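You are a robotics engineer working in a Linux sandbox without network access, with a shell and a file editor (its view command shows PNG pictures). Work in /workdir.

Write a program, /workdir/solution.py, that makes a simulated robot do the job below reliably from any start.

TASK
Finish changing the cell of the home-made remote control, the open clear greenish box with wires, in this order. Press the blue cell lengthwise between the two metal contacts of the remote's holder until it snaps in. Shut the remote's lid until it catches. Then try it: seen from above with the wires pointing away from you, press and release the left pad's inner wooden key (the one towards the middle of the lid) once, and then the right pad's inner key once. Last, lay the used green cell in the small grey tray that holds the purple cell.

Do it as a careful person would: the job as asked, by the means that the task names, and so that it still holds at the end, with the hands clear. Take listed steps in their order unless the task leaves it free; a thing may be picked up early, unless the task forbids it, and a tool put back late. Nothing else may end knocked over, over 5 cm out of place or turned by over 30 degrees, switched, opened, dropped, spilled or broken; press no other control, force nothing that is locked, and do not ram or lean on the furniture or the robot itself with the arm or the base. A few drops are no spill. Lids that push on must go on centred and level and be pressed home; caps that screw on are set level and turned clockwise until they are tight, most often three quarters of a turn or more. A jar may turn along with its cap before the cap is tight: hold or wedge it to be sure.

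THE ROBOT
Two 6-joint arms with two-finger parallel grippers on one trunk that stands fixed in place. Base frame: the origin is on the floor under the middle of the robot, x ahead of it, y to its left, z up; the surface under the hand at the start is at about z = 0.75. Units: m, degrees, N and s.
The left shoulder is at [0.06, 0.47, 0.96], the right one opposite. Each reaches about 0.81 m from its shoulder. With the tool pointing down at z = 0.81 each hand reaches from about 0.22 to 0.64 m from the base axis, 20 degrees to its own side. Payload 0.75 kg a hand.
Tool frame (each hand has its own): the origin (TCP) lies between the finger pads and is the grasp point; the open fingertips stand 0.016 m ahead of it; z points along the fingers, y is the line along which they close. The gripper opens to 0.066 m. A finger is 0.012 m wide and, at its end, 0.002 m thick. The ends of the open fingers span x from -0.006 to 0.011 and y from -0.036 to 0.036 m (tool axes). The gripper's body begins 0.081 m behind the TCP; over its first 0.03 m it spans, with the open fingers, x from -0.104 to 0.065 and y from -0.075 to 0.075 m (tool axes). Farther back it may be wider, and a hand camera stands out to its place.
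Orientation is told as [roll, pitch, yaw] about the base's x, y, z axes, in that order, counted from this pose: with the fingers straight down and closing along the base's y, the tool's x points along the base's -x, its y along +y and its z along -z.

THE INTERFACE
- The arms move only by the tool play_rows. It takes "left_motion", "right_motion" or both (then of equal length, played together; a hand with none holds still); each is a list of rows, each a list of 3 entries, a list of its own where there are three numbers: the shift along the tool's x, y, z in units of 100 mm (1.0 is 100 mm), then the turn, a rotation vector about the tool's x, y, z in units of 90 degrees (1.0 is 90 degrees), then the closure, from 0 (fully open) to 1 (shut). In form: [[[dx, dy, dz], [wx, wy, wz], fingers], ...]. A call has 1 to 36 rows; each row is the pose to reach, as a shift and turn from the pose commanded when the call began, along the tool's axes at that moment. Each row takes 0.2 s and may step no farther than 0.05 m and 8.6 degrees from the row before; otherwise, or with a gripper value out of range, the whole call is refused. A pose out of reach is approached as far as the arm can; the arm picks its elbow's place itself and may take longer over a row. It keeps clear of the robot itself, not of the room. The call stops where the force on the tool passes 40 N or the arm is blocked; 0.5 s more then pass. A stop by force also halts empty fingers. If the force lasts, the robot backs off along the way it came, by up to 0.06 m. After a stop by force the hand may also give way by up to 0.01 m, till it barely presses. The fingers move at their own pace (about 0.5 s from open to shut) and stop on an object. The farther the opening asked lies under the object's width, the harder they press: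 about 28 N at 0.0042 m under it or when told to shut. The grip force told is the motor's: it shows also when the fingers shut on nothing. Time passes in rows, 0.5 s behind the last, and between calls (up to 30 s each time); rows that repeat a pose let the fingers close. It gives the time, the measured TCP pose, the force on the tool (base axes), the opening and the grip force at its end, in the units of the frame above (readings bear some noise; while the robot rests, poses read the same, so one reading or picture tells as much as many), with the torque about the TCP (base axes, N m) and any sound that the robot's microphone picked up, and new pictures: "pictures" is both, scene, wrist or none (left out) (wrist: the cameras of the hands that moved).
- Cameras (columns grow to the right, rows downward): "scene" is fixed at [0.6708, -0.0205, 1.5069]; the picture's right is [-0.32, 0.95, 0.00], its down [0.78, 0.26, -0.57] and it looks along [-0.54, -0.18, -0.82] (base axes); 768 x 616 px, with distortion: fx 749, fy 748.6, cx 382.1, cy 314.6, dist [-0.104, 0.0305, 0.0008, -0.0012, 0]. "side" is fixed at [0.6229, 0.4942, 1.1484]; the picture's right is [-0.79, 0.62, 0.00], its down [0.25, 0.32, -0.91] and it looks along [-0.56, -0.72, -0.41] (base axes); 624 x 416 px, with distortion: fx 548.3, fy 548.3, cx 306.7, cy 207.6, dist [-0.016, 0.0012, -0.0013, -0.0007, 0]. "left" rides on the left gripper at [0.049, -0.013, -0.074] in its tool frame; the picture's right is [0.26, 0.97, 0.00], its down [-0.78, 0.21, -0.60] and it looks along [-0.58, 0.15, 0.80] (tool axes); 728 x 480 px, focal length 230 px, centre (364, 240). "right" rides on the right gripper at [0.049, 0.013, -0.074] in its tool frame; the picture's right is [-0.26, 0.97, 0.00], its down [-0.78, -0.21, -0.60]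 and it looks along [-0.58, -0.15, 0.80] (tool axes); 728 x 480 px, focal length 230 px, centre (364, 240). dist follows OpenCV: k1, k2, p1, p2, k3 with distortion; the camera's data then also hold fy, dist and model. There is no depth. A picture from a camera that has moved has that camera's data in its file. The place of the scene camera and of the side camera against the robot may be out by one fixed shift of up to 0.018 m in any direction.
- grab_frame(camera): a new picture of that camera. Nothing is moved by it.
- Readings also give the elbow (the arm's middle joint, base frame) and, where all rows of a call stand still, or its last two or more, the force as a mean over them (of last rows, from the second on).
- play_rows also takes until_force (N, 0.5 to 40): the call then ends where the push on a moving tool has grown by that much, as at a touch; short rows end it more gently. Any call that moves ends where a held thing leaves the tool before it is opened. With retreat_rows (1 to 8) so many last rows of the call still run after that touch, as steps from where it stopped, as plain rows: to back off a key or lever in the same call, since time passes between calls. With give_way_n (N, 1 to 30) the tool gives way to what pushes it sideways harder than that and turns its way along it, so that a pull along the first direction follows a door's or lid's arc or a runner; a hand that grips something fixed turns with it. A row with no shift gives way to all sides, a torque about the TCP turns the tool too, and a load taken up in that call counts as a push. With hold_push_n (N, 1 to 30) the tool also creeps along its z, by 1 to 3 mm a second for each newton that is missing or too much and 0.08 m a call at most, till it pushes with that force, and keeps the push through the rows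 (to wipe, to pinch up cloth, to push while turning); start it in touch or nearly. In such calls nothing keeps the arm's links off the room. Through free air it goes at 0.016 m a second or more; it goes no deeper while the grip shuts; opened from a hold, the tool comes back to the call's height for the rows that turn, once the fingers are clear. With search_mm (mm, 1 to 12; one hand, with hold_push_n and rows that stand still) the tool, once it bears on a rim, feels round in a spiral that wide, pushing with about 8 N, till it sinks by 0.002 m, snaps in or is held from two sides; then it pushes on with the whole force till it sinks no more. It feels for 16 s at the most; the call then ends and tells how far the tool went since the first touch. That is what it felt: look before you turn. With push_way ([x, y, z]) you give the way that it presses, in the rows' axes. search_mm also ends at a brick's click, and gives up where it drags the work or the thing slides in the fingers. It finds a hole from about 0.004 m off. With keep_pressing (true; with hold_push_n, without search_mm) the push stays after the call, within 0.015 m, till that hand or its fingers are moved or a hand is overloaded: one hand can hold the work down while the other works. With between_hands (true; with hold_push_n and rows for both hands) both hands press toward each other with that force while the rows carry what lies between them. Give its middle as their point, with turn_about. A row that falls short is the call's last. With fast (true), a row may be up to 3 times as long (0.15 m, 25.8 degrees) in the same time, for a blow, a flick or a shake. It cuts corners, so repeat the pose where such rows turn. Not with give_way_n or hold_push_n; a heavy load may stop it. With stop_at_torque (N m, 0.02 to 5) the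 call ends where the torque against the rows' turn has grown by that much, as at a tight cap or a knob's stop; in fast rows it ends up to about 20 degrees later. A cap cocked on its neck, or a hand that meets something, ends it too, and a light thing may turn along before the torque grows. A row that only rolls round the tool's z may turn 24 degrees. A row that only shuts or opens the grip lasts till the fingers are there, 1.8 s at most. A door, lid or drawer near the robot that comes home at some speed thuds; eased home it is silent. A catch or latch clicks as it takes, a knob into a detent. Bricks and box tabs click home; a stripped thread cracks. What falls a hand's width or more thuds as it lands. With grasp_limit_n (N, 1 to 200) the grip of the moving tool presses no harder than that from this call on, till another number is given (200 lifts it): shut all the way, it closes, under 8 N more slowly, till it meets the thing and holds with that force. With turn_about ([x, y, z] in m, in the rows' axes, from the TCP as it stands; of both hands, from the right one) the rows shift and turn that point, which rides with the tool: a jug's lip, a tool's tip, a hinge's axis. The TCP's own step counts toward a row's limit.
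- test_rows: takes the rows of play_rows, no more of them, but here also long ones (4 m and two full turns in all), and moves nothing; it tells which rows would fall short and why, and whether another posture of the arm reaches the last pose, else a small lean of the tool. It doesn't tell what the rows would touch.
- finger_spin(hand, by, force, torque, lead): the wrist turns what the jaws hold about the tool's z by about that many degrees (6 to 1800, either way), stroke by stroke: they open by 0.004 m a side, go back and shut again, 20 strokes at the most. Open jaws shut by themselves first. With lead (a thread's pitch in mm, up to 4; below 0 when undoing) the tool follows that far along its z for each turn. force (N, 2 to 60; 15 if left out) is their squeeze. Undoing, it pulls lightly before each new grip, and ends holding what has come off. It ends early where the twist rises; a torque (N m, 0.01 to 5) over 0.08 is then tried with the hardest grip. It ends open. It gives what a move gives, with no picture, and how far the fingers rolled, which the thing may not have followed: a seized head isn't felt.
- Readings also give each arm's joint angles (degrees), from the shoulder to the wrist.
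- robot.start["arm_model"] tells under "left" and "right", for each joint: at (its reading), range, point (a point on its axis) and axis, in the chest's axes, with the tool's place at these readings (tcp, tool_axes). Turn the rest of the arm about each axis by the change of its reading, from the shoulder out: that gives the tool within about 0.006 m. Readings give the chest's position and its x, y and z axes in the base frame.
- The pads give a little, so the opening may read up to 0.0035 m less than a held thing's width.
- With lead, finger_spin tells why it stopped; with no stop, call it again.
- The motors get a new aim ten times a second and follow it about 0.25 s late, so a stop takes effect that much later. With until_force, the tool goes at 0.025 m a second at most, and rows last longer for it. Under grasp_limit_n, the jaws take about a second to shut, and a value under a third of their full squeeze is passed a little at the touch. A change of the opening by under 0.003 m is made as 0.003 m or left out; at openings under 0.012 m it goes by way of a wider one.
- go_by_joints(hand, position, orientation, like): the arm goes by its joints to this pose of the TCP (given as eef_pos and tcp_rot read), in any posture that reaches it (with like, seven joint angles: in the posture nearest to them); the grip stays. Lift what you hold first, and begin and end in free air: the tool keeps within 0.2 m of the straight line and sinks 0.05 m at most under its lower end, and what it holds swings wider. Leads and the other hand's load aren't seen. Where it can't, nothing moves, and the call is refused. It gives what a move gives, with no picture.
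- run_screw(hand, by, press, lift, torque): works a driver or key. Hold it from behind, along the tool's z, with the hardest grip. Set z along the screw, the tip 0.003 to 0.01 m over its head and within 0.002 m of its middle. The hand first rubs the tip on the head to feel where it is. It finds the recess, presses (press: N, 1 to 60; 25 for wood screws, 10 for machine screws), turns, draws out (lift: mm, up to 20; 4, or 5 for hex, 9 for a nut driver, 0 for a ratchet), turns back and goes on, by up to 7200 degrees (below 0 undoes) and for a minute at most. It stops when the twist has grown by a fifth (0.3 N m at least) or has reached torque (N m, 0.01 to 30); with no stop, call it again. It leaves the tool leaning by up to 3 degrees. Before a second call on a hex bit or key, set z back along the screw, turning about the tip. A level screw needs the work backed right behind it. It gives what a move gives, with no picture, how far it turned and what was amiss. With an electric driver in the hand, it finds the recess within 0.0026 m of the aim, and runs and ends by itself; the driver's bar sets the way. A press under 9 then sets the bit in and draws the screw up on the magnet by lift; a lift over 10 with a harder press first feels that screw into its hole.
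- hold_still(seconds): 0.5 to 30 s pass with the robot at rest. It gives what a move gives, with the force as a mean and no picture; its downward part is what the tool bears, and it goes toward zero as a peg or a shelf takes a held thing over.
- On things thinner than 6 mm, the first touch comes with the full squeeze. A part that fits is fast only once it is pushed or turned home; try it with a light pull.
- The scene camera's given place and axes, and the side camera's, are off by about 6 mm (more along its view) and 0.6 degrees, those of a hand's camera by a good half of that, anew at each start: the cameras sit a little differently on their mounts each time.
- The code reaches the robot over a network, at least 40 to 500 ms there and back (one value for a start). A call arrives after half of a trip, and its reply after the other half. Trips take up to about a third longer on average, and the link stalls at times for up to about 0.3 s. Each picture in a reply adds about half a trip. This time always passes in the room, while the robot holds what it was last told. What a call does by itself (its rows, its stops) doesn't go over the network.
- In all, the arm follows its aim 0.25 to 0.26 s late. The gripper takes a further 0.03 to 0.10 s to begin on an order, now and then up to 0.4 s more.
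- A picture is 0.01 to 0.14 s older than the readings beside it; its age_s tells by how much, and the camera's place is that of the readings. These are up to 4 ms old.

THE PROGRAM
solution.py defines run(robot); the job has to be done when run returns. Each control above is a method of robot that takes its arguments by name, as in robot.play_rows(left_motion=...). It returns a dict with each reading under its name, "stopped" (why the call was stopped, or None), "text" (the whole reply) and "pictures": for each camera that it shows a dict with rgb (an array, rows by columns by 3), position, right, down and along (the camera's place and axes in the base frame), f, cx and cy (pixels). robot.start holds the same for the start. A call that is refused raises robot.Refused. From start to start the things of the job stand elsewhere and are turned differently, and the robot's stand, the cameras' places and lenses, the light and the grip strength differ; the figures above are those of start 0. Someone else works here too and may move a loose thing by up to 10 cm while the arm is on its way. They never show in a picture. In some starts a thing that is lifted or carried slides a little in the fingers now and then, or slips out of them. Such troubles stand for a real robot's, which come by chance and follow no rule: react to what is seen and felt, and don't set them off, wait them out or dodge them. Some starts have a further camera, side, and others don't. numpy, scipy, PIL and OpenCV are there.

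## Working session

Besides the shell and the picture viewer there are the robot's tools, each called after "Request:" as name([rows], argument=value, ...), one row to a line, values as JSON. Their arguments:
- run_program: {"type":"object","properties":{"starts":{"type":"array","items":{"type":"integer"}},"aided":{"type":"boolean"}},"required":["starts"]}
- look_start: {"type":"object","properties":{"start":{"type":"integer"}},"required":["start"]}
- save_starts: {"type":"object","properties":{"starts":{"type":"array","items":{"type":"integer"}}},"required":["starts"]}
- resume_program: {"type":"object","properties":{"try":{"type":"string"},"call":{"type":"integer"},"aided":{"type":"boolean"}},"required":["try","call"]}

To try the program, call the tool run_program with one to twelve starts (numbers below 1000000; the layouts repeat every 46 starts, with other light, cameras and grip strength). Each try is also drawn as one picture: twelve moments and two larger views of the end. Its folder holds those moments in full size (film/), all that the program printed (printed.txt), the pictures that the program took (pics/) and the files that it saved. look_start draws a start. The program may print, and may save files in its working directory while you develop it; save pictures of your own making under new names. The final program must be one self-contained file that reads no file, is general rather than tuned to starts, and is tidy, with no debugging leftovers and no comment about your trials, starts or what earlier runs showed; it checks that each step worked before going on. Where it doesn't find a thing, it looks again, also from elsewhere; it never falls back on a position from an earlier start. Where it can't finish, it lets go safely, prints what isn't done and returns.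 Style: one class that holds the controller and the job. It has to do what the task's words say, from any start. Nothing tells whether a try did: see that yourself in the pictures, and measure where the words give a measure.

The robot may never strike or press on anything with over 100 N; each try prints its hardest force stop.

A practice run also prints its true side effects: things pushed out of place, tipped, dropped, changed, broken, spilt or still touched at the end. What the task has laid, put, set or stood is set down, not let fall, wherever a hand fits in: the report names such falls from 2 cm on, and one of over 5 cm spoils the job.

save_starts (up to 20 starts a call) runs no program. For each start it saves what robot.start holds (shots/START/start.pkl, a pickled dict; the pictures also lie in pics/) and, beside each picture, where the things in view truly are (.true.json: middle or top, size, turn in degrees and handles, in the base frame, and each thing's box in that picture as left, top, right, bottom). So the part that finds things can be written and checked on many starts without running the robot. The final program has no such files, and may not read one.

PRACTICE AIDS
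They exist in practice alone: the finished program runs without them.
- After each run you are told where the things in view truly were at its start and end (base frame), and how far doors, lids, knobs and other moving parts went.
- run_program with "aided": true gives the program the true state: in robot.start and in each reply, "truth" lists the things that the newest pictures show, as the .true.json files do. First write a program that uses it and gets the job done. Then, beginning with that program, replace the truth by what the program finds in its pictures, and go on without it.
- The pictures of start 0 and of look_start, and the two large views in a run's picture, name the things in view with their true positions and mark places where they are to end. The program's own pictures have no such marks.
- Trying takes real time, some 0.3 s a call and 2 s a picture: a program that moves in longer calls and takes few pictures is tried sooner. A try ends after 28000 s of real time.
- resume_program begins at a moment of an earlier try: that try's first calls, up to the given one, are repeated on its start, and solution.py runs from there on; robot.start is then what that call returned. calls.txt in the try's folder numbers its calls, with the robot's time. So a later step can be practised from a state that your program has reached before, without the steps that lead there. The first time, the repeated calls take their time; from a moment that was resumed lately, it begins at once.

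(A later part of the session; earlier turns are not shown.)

```bash
cd /workdir && sed -n 760,835p src/60_job.py; grep -n "CLEARINGS" -A12 src/50_plan.py src/38_models.py src/37_models.py | head -60; head -20 solution.py; cat dbg.py | head -80
```

```text
        """
        earlier = self.heard_before.setdefault(pad, len(self.heard))
        if 'click' in self.heard[earlier:]:
            return
        if 'remote' in self.missing:
            self.inspect('remote')
        arm, planned = self.handiest('remote', list(INNER_KEYS.values()))[0], self.places['remote']
        gap, poses = easiest_rocking(arm, planned, INNER_KEYS[pad])

        def goal(lift):
            if norm(self.places['remote'][:3, 3] - planned[:3, 3]) > 0.02:
                raise RuntimeError('the remote has moved')
            return self.places['remote'] @ rigid((0, 0, lift)) @ poses[0]

        self.approach(arm, 'remote', goal, (0.03, 0.009), mm(2.5, 2.5, 3), gap)
        if 'click' not in self.heard[earlier:]:
            self.rock(arm, [self.places['remote'] @ pose for pose in poses], 10)
        if 'click' not in self.heard[earlier:]:
            raise RuntimeError('the key did not click')
        if self.heard[earlier:].count('click') > 2:
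            print(f"The {pad} pad's key has switched more than once.")

    def store_cell(self):
        self.clear_leads('tray')
        self.inspect('green')
        arm = self.fetch('green', 'tray')
        self.lower(arm, 'tray')
        self.let_go(arm, LOOSE_GAP)
        self.set_gap(arm, OPEN_GAP)
        self.track(arm, 'tray')
        if any(np.abs(self.cell_in(arm, 'green', 'tray')[:3, 3]) > mm(18, 30, 19)):
            raise RuntimeError('the green cell does not lie in the tray')

    def prepare(self):
        for arm in self.arms:
            self.take_over(arm)
            self.calibrate(arm)
            self.park(arm)

    def recover(self):
        """Lays down what is still held and lifts the hands."""
        for arm in self.arms:
            if arm.held and arm.opening > 0.009:
                self.set_down(arm, self.rests[arm.held.colour])
            arm.held = None
            self.rise(arm, HOVER)

    def attempt(self, step):
        """Tries a step several times; gives the last setback if it never worked."""
        for again in range(TRIES):
            try:
                if again:
                    self.recover()
                return step()
            except (RuntimeError, ValueError, LookupError, cv2.error, self.robot.Refused) as error:
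                setback = str(error)
                print(f'Setback: {setback}.')
        return setback

    def run(self):
        steps = [('get the arms ready', self.prepare),
                 ('press the blue cell into the holder', self.load_cell),
                 ('shut the lid', self.shut_lid),
                 ("press the left pad's inner key", lambda: self.try_key('left')),
                 ("press the right pad's inner key", lambda: self.try_key('right')),
                 ('lay the green cell in the tray', self.store_cell)]
        while steps and self.attempt(steps[0][1]) is None:
            steps.pop(0)
        self.attempt(self.recover)
        for arm in self.arms:
            self.attempt(lambda: self.park(arm))
        print('Not done: ' + '; '.join(name for name, _ in steps) + '.' if steps else 'The job is done.')


def run(robot):
    CellChange(robot).run()
src/38_models.py:30:CLEARINGS = {
src/38_models.py-31-    'remote': SimpleNamespace(
src/38_models.py-32-        ridges=[mm((x, y, 14), (to_x, to_y, 14)) for x, y, to_x, to_y in (
src/38_models.py-33-            (-48.7, -34, -48.7, 30), (-46, 32, -8, 32), (10, 32, 45, 32), (47.3, 30, 47.3, -34))],
src/38_models.py-34-        source=mm(0, -15, 14), inward=0.3, least_spread=0.015, height=0.0142, gap=0.062,
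src/38_models.py-35-        asides=mm((60, 95, 14), (75, 80, 14), (45, 110, 14))),
src/38_models.py-36-    'tray': SimpleNamespace(
src/38_models.py-37-        ridges=[mm((-21, y, 8), (21, y, 8)) for y in (-11.3, 11.3)],
src/38_models.py-38-        source=mm(0, 0, 8), inward=0, least_spread=0, height=0.01, gap=0.025,
src/38_models.py-39-        asides=mm((80, 0, 8), (90, -20, 8), (90, 20, 8)))}
src/38_models.py-40-
src/38_models.py-41-# Where a cell is brought: its places, the heights above them at which the hand looks again, how far it keeps from the
src/38_models.py-42-# lid while it is high, how near it has to come, how low the fingers may go, and how far they open.
from colorsys import rgb_to_hsv
from itertools import cycle, islice
from types import SimpleNamespace

import cv2
import numpy as np
from scipy.ndimage import map_coordinates, uniform_filter1d
from scipy.spatial import ConvexHull, cKDTree
from scipy.spatial.transform import Rotation

inv = np.linalg.inv
norm = np.linalg.norm

TABLE = 0.75
WORK_AREA = ((0.17, 0.78), (-0.42, 0.42))


# ---------------------------------------------------------------- poses (4x4, metres, radians)

def rigid(shift=(0, 0, 0), turn=(0, 0, 0)):


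import pickle,sys,time,traceback,os
np.set_printoptions(precision=1,suppress=True,linewidth=200)
class Dbg(CellChange):
    def __init__(self,robot):
        self.pics=[]; self.calls=[]; self.truth={}; self.f=open('log.txt','w'); self.stack=[]; self.t=0; self.t0=time.time(); self.moving='blue'
        super().__init__(robot); self.note(robot.start)
    @property
    def tag(self): return self.stack[-1] if self.stack else ''
    def say(self,*a): print(*a,file=self.f,flush=True)
    def note(self,reply):
        for t in reply.get('truth') or []:
            n=t['name']
            if n=='lithium cell':
                c=np.array(t['centre']); known={k:norm(c-self.truth[k]['centre']) for k in ('blue','green','purple') if k in self.truth}
                n=next((k for k,d in known.items() if d<0.003),None)
                if n is None and 'purple' not in self.truth and t['tilt']>5 and c[1]>0.03 and abs(t['yaw']+89)<3 and c[2]<0.765: n='purple'
                if n is None: n='blue' if ('blue' not in self.truth and t['yaw']==-90) else 'green' if 'green' not in self.truth else self.moving
            if 'centre' in t: self.truth[n]=t
    def read(self,reply):
        super().read(reply); self.t=reply['t']
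        self.calls.append(dict(tag=self.tag,t=reply['t'],arms={a.name:(a.at,getattr(a,'aim',None),a.opening) for a in self.arms},r={k:v for k,v in reply.items() if k not in('pictures','truth','arm_model')}))
        extra=[k for k in reply if not k.startswith(('left_','right_','chest','arm_model')) and k not in('t','stopped','text','pictures','truth') and 'joints allow' not in k and 'stops so far' not in k]
        if reply.get('stopped') or extra: self.say('  !!',reply['t'],reply.get('stopped'),{k:reply[k] for k in extra})
        return reply
    def grab(self,camera):
        reply=self.robot.grab_frame(camera=camera); self.note(reply); v=view_of(reply['pictures'][camera])
        if reply.get('heard'): self.say('  !! heard at grab',reply['heard'])
        v.cam=camera; v.tag=self.tag; v.truth=dict(self.truth); v.n=len(self.pics); v.found={}; v.lid=self.lid; v.loaded=self.loaded; v.known={k:p for k,p in self.places.items() if k not in self.missing}; v.t=self.t
        for a in self.arms:
            if a.name==camera: v.mount=a.mount; v.opening=a.opening; v.held=a.held and dict(vars(a.held))
        self.pics.append(v)
        if len(self.pics)>3: self.pack(len(self.pics)-4)
        return v
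    def pack(self,n):
        v=self.pics[n]
        if v.rgb.ndim==3: self.pics[n]=SimpleNamespace(**{**vars(v),'rgb':cv2.imencode('.png',v.rgb.astype(np.uint8))[1],'free':cv2.imencode('.png',v.free.astype(np.uint8))[1]})
    def follow(self,arm,goals,*a,**k):
        super().follow(arm,goals,*a,**k); g=goals[-1]; e=(arm.at[:3,3]-g[:3,3])*1e3
        if norm(e)>3 or VERBOSE or self.tag in('insert',): self.say('     move',arm.name,self.t,len(goals),'err',e,'str %.3f'%stretch(arm,g),'lean %.0f'%np.degrees(np.arccos(-g[2,2])))
    def true_of(self,name):
        t=self.truth.get({'remote':'remote control','tray':'cell tray'}.get(name,name))
        if t is None: return None
        return rigid(t['centre'] if name in HUES else [*t['centre'][:2],t['foot_top_z'][0]],[0,0,np.radians(t['yaw'])])
    def find(self,view,name):
        known=None if name in self.missing else self.places[name]; t0=time.time(); del SCORES[:]; ok=super().find(view,name); o=f'   {view.n} {view.cam} {name} {SCORES[:1]+SCORES[1:][-1:]} {time.time()-t0:.1f}s'
        if not ok: self.say(o,'NOT FOUND'); return ok
        P=view.found[name]=self.places[name]; T=self.true_of(name)
        if known is not None: o+=f' d{(P[:3,3]-known[:3,3])*1e3}'
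        else: o+=f' at{P[:3,3]*1e3}'
        if T is not None and (known is None or norm(P[:3,3]-T[:3,3])>.025): o+=f' vs true{(P[:3,3]-T[:3,3])*1e3}'
        if hasattr(view,'tool'):
            o+=f' tip{carry(inv(P)@view.tool,TIP)*1e3}'
            h=next(a.held for a in self.arms if a.name==view.cam)
            if h and name not in HUES:
                C=inv(P)@view.tool@h.cell; o+=f' cell{C[:3,3]*1e3} {C[1:3,0]*57.3}'
                if T is not None and h.colour in self.truth: o+=f" true{carry(inv(T),self.truth[h.colour]['centre'])*1e3}"
        if name=='remote' and T is not None and 'remote control lid' in self.truth: o+=f" lid {self.truth['remote control lid']['now']:.0f} rc {np.round(T[:2,3]*1e3).astype(int)} {self.truth['remote control']['yaw']:.0f}"
        self.say(o); return ok
    def check_grip(self,arm,view):
        self.moving=arm.held.colour; del SCORES[:]; super().check_grip(arm,view); c=view.inhand=arm.held.cell
        if VERBOSE or len(SCORES)>1 or self.tag=='pick': self.say('     held',view.n,SCORES,arm.opening,(c[:3,3]-TIP)*1e3,'%.1f'%(c[2,0]*57.3),'taken',(arm.held.taken[:3,3]-TIP)*1e3,'%.1f'%(arm.held.taken[2,0]*57.3))
    def cell_in(self,arm,colour,name):
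        C=super().cell_in(arm,colour,name); T=self.true_of(name)
        self.say('   cell_in',C[:3,3]*1e3,C[:3,0]*57.3,*(('true',carry(inv(T),self.truth[colour]['centre'])*1e3,self.truth[colour]['tilt']) if T is not None and colour in self.truth else ())); return C
    def measure_cell(self,arm):
        C=super().measure_cell(arm); self.say('   measured',SCORES[-1],C[:3,3]*1e3,C[:3,0]*57.3); return C
    def push(self,arm,contact,force,shove=0):
        h=super().push(arm,contact,force,shove); self.say('   push',force,repr(h),shove,'lean %.0f'%np.degrees(np.arccos(-contact[2,2]))); return h
    def rock(self,arm,poses,force):
        e=len(self.heard); n=len(self.calls); super().rock(arm,poses,force); c=[(c['r'].get('heard') or '').count('click') for c in self.calls[n:]]
        r=self.calls[n]; self.say('   TAP',c,'lean %.0f'%np.degrees(np.arccos(-poses[0][2,2])),'F%.0f'%norm(r['r'][arm.name+'_force']),'gap%.0f'%(arm.opening*1e3))
    def pick(self,colour,costs):
        i,k=np.unravel_index(costs.argmin(),costs.shape); g=GRIPS[k]; self.moving=colour
        c,r=easiest_roll(self.arms[i],self.places[colour],g,PICK_GAP,self.obstacles())
        self.say('   plan',HANDS[i],'total %.1f here %.1f'%(costs.min(),c),'side',np.sign(g[0,0]),'off %.0f pitch %.0f roll %.0f'%(carry(g,TIP)[0]*1e3,g[0,2]*57.3,r*57.3))
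        return super().pick(colour,costs)
    def attempt(self,step):
        def logged():
```

```bash
cd /workdir && for d in runs/09[2456]_start*; do n=$(grep -vc "The job is done" $d/printed.txt); if [ "$n" != 0 ]; then echo "== $d"; cat $d/printed.txt; fi; done
```

```text
== runs/092_start693
Setback: the green cell has moved.
The job is done.
== runs/092_start698
Setback: the right arm was stopped (stopped in row 8 (right hand): the held thing left the tool; the commanded pose is now the measured one).
Setback: the blue cell is not where it was.
Setback: the left arm was stopped (stopped in row 7 (left hand): the held thing left the tool; the commanded pose is now the measured one).
Setback: the green cell is not where it was.
Setback: the green cell was not found.
Setback: the green cell was not found.
Setback: the green cell was not found.
Setback: the green cell was not found.
Setback: the green cell was not found.
Setback: the green cell was not found.
Setback: the green cell was not found.
Setback: the green cell was not found.
Setback: the green cell was not found.
Setback: the green cell was not found.
Not done: lay the green cell in the tray.
== runs/092_start702
Setback: the blue cell is not where it was.
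The job is done.
== runs/094_start706
Setback: the blue cell sits too high in the fingers to be let go.
The job is done.
== runs/095_start719
Setback: the right arm was stopped (stopped in row 7 (right hand): the held thing left the tool; the commanded pose is now the measured one).
Setback: the green cell has moved.
The job is done.
== runs/095_start723
Setback: the left arm was stopped (stopped in row 2 (left hand): the held thing left the tool; the commanded pose is now the measured one).
Setback: the blue cell is not where it was.
The job is done.
== runs/095_start724
Setback: the right arm was stopped (stopped in row 5 (right hand): the held thing left the tool; the commanded pose is now the measured one).
Setback: the green cell has moved.
The job is done.
== runs/095_start725
Setback: the right arm was stopped (stopped in row 4 (right hand): the force on the tool passed its limit at 40 N (the readings are from after the stop); the commanded pose is now the measured one).
Setback: the green cell has moved.
The job is done.
```

```bash
cd /workdir && grep -n "CARRY_HEIGHT\b.*=\|^HOVER\|HOVER.*=" src/*.py | head; sed -n 1,92p src/38_models.py; cat runs/092_start698/calls.txt | sed -n 225,275p | cut -c1-200
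```

```text
src/50_plan.py:8:HOVER, CARRY_HEIGHT, GRIP_DEPTH = 0.105, 0.038, 0.0042
KEY, LID_EDGE, LID_HAZE, BLUE = (210, 176, 124), (160, 162, 140), (94, 94, 72), (35, 96, 190)
KEYS = ((-24, -13.4, -4.2, 14), (17.4, 27, -2.1, 15), (-40.7, -23.3, 13.8, 24.7), (26.8, 43.7, 15.4, 25.2),
        (-40.8, -23.9, -12.8, -2.7), (26.1, 42.1, -12.2, -2.8), (-52.1, -41.5, -1, 14.4), (43.1, 52.6, -2.6, 14.4))
LID_PARTS = parts_of([(*key, 24, 24.6, KEY, None) for key in KEYS], [
    (0.7, LID_EDGE, rim_of(-49.2, 47.3, -37.1, 32.9, 19.3)), (0.6, LID_EDGE, rim_of(-45.9, 47.3, -33.7, 29.8, 19.9)),
    *[(0.7, LID_EDGE, [(x, -35, 20), (x, 31.5, 20)]) for x in (-16.2, -13.4, 16.3)]])
CELL_PARTS = parts_of([], [(11.6, BLUE, [(-23.9, -22.3, 10.4), (22.7, -22.3, 10.4)])])

TRAY_RIM, TRAY_WALL, TRAY_FLOOR = (153, 163, 166), (76, 81, 85), (116, 125, 126)
PURPLE, PRINT, PURPLE_AT = (140, 92, 195), (199, 181, 220), mm(0, 24.5, 11.2)
TRAYS = [model_of(  # the purple cell may lie anywhere along its slot
    box_corners(-46, 46, -41, 41, 0, 14),
    parts_of([(-41.7, 41.7, -37.8, 37.8, 0, 2.6, TRAY_WALL, None), (-38, 38, -26.8, 26.8, 0, 2.9, TRAY_FLOOR, None)],
             [*[(2.7, TRAY_RIM, [(-37.2, y, 7.7), (37.2, y, 7.7)]) for y in (-11.3, 11.3)],
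              (12.8, PURPLE, [(x - 22.8, 24.5, 11.2), (x + 21.7, 24.5, 11.2)])]),
    parts_of([], [(2.5, TRAY_RIM, rim_of(-40.5, 40.5, -35.6, 35.6, 13, 9.3)),
                  *[(1.9, PRINT, [(x - 14.6, y, 15.5), (x + 15.4, y, 15.5)]) for y in (22.7, 28)]])) for x in (0, -10, 10)]
TRAY_SLIDES = mm(0, -12, 12, -24, 24)  # its long ridges also match a little way along, so it is fitted from several places

HINGE, SEAT, CATCH = mm(0, -37.7, 14), mm(0.2, -22.2, 9), mm(2, 26, 20)
INNER_KEYS = {'left': mm(-18.2, 5, 20), 'right': mm(21.7, 6.5, 20)}
# Shifts from the left pad's inner key to bare places on the lid; they are mirrored for the right pad.
BRACES = [mm(x, y, 0) for x, y in ((-9, -28), (1, -29), (11, -25), (19, -17), (22, -7), (21, 1), (20, 10), (16, 18), (11, 21))]
LID_OPEN, LID_AJAR, LID_STAGES = np.radians(121), 1.0, np.radians([0, 20, 45, 95])
LID_DEPTH, LID_THICKNESS, LID_SHADOW = mm(70.7, 6, 98)
TIP_FLOOR, LAID_HEIGHT, GUIDED_HEIGHT, DIP = 0.0118, 0.0152, 0.0205, np.radians(13)

# The ridges that no lead may cross; the point that a lead bends round; how far inside its crossings it is pinched, as a
# share of their spread; the fingers' height and widest gap for that; and the places to leave it, one for each try.
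CLEARINGS = {
    'remote': SimpleNamespace(
        ridges=[mm((x, y, 14), (to_x, to_y, 14)) for x, y, to_x, to_y in (
            (-48.7, -34, -48.7, 30), (-46, 32, -8, 32), (10, 32, 45, 32), (47.3, 30, 47.3, -34))],
        source=mm(0, -15, 14), inward=0.3, least_spread=0.015, height=0.0142, gap=0.062,
        asides=mm((60, 95, 14), (75, 80, 14), (45, 110, 14))),
    'tray': SimpleNamespace(
        ridges=[mm((-21, y, 8), (21, y, 8)) for y in (-11.3, 11.3)],
        source=mm(0, 0, 8), inward=0, least_spread=0, height=0.01, gap=0.025,
        asides=mm((80, 0, 8), (90, -20, 8), (90, 20, 8)))}

# Where a cell is brought: its places, the heights above them at which the hand looks again, how far it keeps from the
# lid while it is high, how near it has to come, how low the fingers may go, and how far they open.
BERTHS = {
    'remote': SimpleNamespace(
        places=[rigid(SEAT + mm(0, 0, 12))], lifts=mm(22, 12, 5, 0), lead=mm(0, 20, 0),
        tolerance=mm(2, 1.6, 1.4), floor=0.012, gap=0.019),
    'tray': SimpleNamespace(
        places=[rigid(mm(0, -0.5, 12), (0, 0, yaw)) for yaw in (0, np.pi)], lifts=mm(28, 14, 0), lead=0,
        tolerance=mm(5, 2.5, 3), floor=0, gap=0.019)}


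def on_holder(cell):
    """Whether a cell (remote's frame) lies so that it can be pressed home."""
    return abs(cell[0, 0]) > 0.94 and all(np.abs(cell[:3, 3] - SEAT) < mm(5, 4, 13))


def is_seated(cell):
    return on_holder(cell) and abs(cell[2, 0]) < 0.08 and cell[2, 3] < SEAT[2] + 0.0013


def leads_over(view, place, ridges):
    """Points where a lead lies across these pale ridges of a thing; it shows as a dark or coloured gap in them."""
    lines = [np.linspace(a, b, int(norm(b - a) / 0.0005)) for a, b in ridges]
    strips = np.vstack([line[:, None] + np.outer(mm(-0.8, -0.4, 0, 0.4, 0.8), np.cross((0, 0, 1), unit(line[-1] - line[0])))
                        for line in lines])
    pixels = project(view, carry(inv(view.pose) @ place, strips))
    seen = sample(view.free, pixels).min(1) > 0.99
    rgb = np.stack([sample(view.rgb[..., k], pixels) for k in range(3)], -1)[seen]
    rgb /= np.median(rgb.max(1), axis=0)
    pale = uniform_filter1d((rgb.min(2) - np.ptp(rgb, axis=2)).max(1), 5)
    return np.vstack(lines)[seen][pale < 0.55 * np.median(pale)]


def lid_pose(angle):
    """Takes points of the shut lid to where they are when it is open by angle."""
    return turned(np.eye(4), (angle, 0, 0), HINGE)


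def lid_point(angle, radius, out):
    """A point between the two pads, so far from the hinge and so far out from the lid's underside."""
    return carry(lid_pose(angle), HINGE + (CATCH[0], radius, out))


def remote_model(lid):
    """The remote with its lid open by this angle; once that is nearly shut, the cell is in its holder."""
    hull, layers = box_corners(-51, 49.5, -40, 35, 0, 14), [BOX_PARTS]
    if lid < LID_AJAR:
        hull = np.vstack([hull, carry(lid_pose(lid), box_corners(-53, 53, -6, 28, 26, 27))])
        layers = [(*BOX_PARTS[:2], 0.6 * BOX_PARTS[2] + 0.4 * np.array(LID_HAZE)), CELL_PARTS]
    return model_of(hull, *layers, (carry(lid_pose(lid), LID_PARTS[0]), *LID_PARTS[1:]))


225 398.9 s grab_frame
226 403.4 s play_rows
227 407.7 s play_rows
228 408.2 s grab_frame
229 412.5 s play_rows
230 417.0 s play_rows
231 417.3 s grab_frame
232 423.3 s play_rows
233 423.6 s grab_frame
234 424.1 s grab_frame
235 427.5 s play_rows
236 427.8 s grab_frame
237 430.8 s play_rows
238 434.3 s play_rows
239 434.6 s grab_frame
240 437.6 s play_rows
241 441.3 s play_rows
242 441.5 s grab_frame
243 444.7 s play_rows
244 448.4 s play_rows
245 448.7 s grab_frame
246 451.9 s play_rows
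247 458.0 s play_rows
248 458.3 s grab_frame
249 464.7 s play_rows
250 470.9 s play_rows
251 471.3 s grab_frame
252 477.6 s play_rows
253 482.1 s play_rows
254 482.4 s grab_frame
255 486.8 s play_rows
256 491.1 s play_rows
257 491.4 s grab_frame
258 495.8 s play_rows
259 500.3 s play_rows
260 500.6 s grab_frame
261 506.6 s play_rows
262 506.9 s grab_frame
263 507.3 s grab_frame
264 510.8 s play_rows
265 511.1 s grab_frame
266 514.1 s play_rows
267 517.1 s play_rows
268 517.4 s grab_frame
269 520.4 s play_rows
270 524.2 s play_rows
271 524.5 s grab_frame
272 527.6 s play_rows
273 531.4 s play_rows
274 531.6 s grab_frame
275 534.8 s play_rows
```

View /workdir/runs/095_start725/film.png

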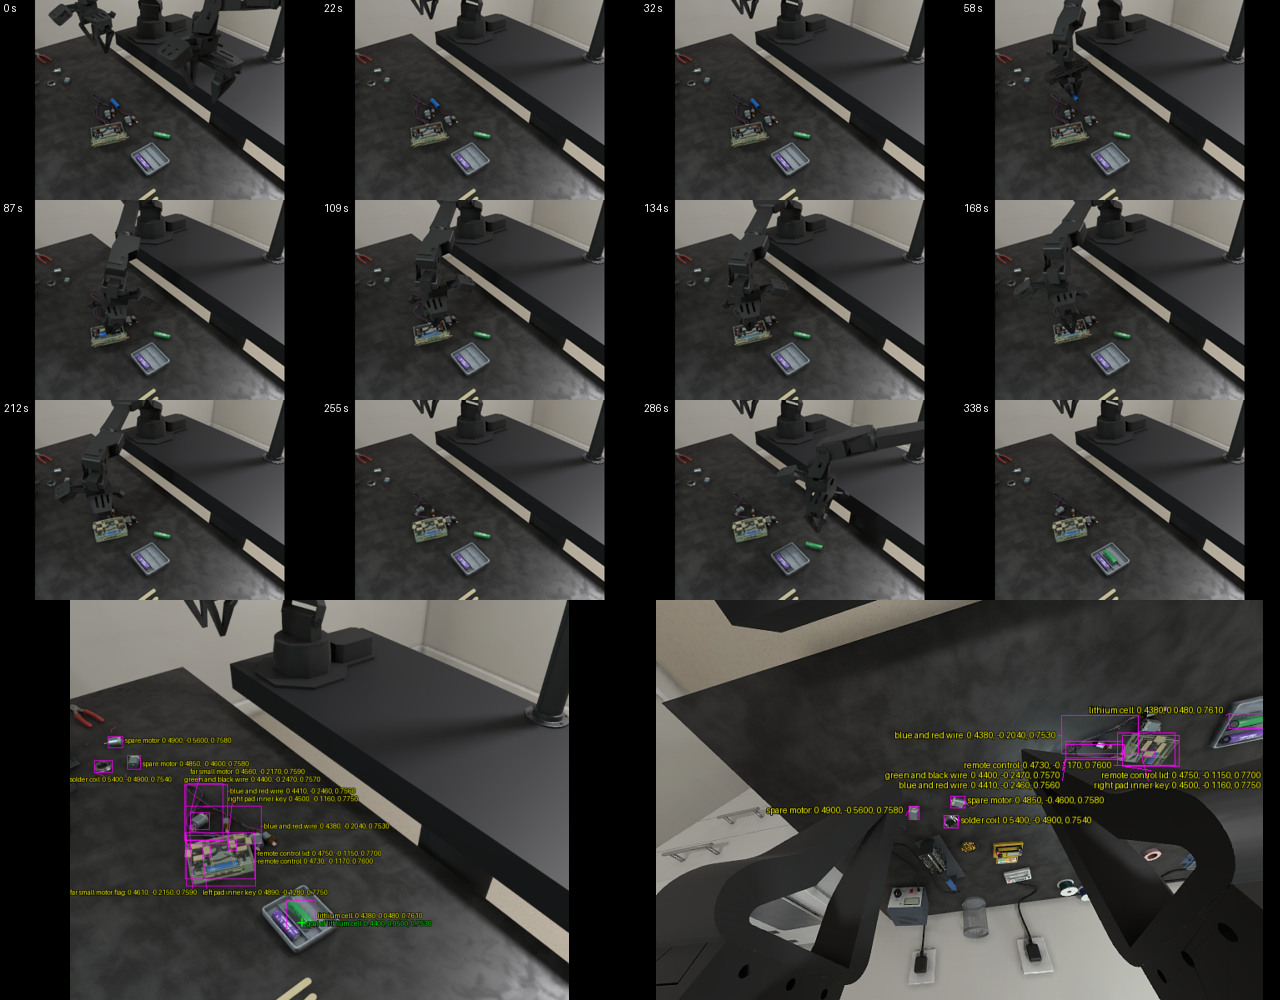

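```bash
cd /workdir && cmp solution.py runs/096_start737/solution.py && cmp solution.py runs/092_start692/solution.py && echo "identical to the tested file"; python -m py_compile solution.py && echo compiles; grep -nE "open\(|imread|imwrite|pickle|np\.load|truth|TODO|start [0-9]|aided" solution.py; grep -c "^class " solution.py; grep -n "print(" solution.py; ls runs | head -8; for d in $(ls -d runs/* | head -6); do echo $d $(wc -l < $d/calls.txt); done
```

```text
identical to the tested file
compiles
1
280:    def without_print(view):
284:    pictures = [(without_print(view), view.free) for view in views]
1722:            print(f"The {pad} pad's key has switched more than once.")
1758:                print(f'Setback: {setback}.')
1773:        print('Not done: ' + '; '.join(name for name, _ in steps) + '.' if steps else 'The job is done.')
003_start0
004_start0
005_start12
005_start17
005_start19
006_start13
007_start10
007_start26
runs/003_start0 62
runs/004_start0 156
runs/005_start12 79
runs/005_start17 80
runs/005_start19 80
runs/006_start13 86
```

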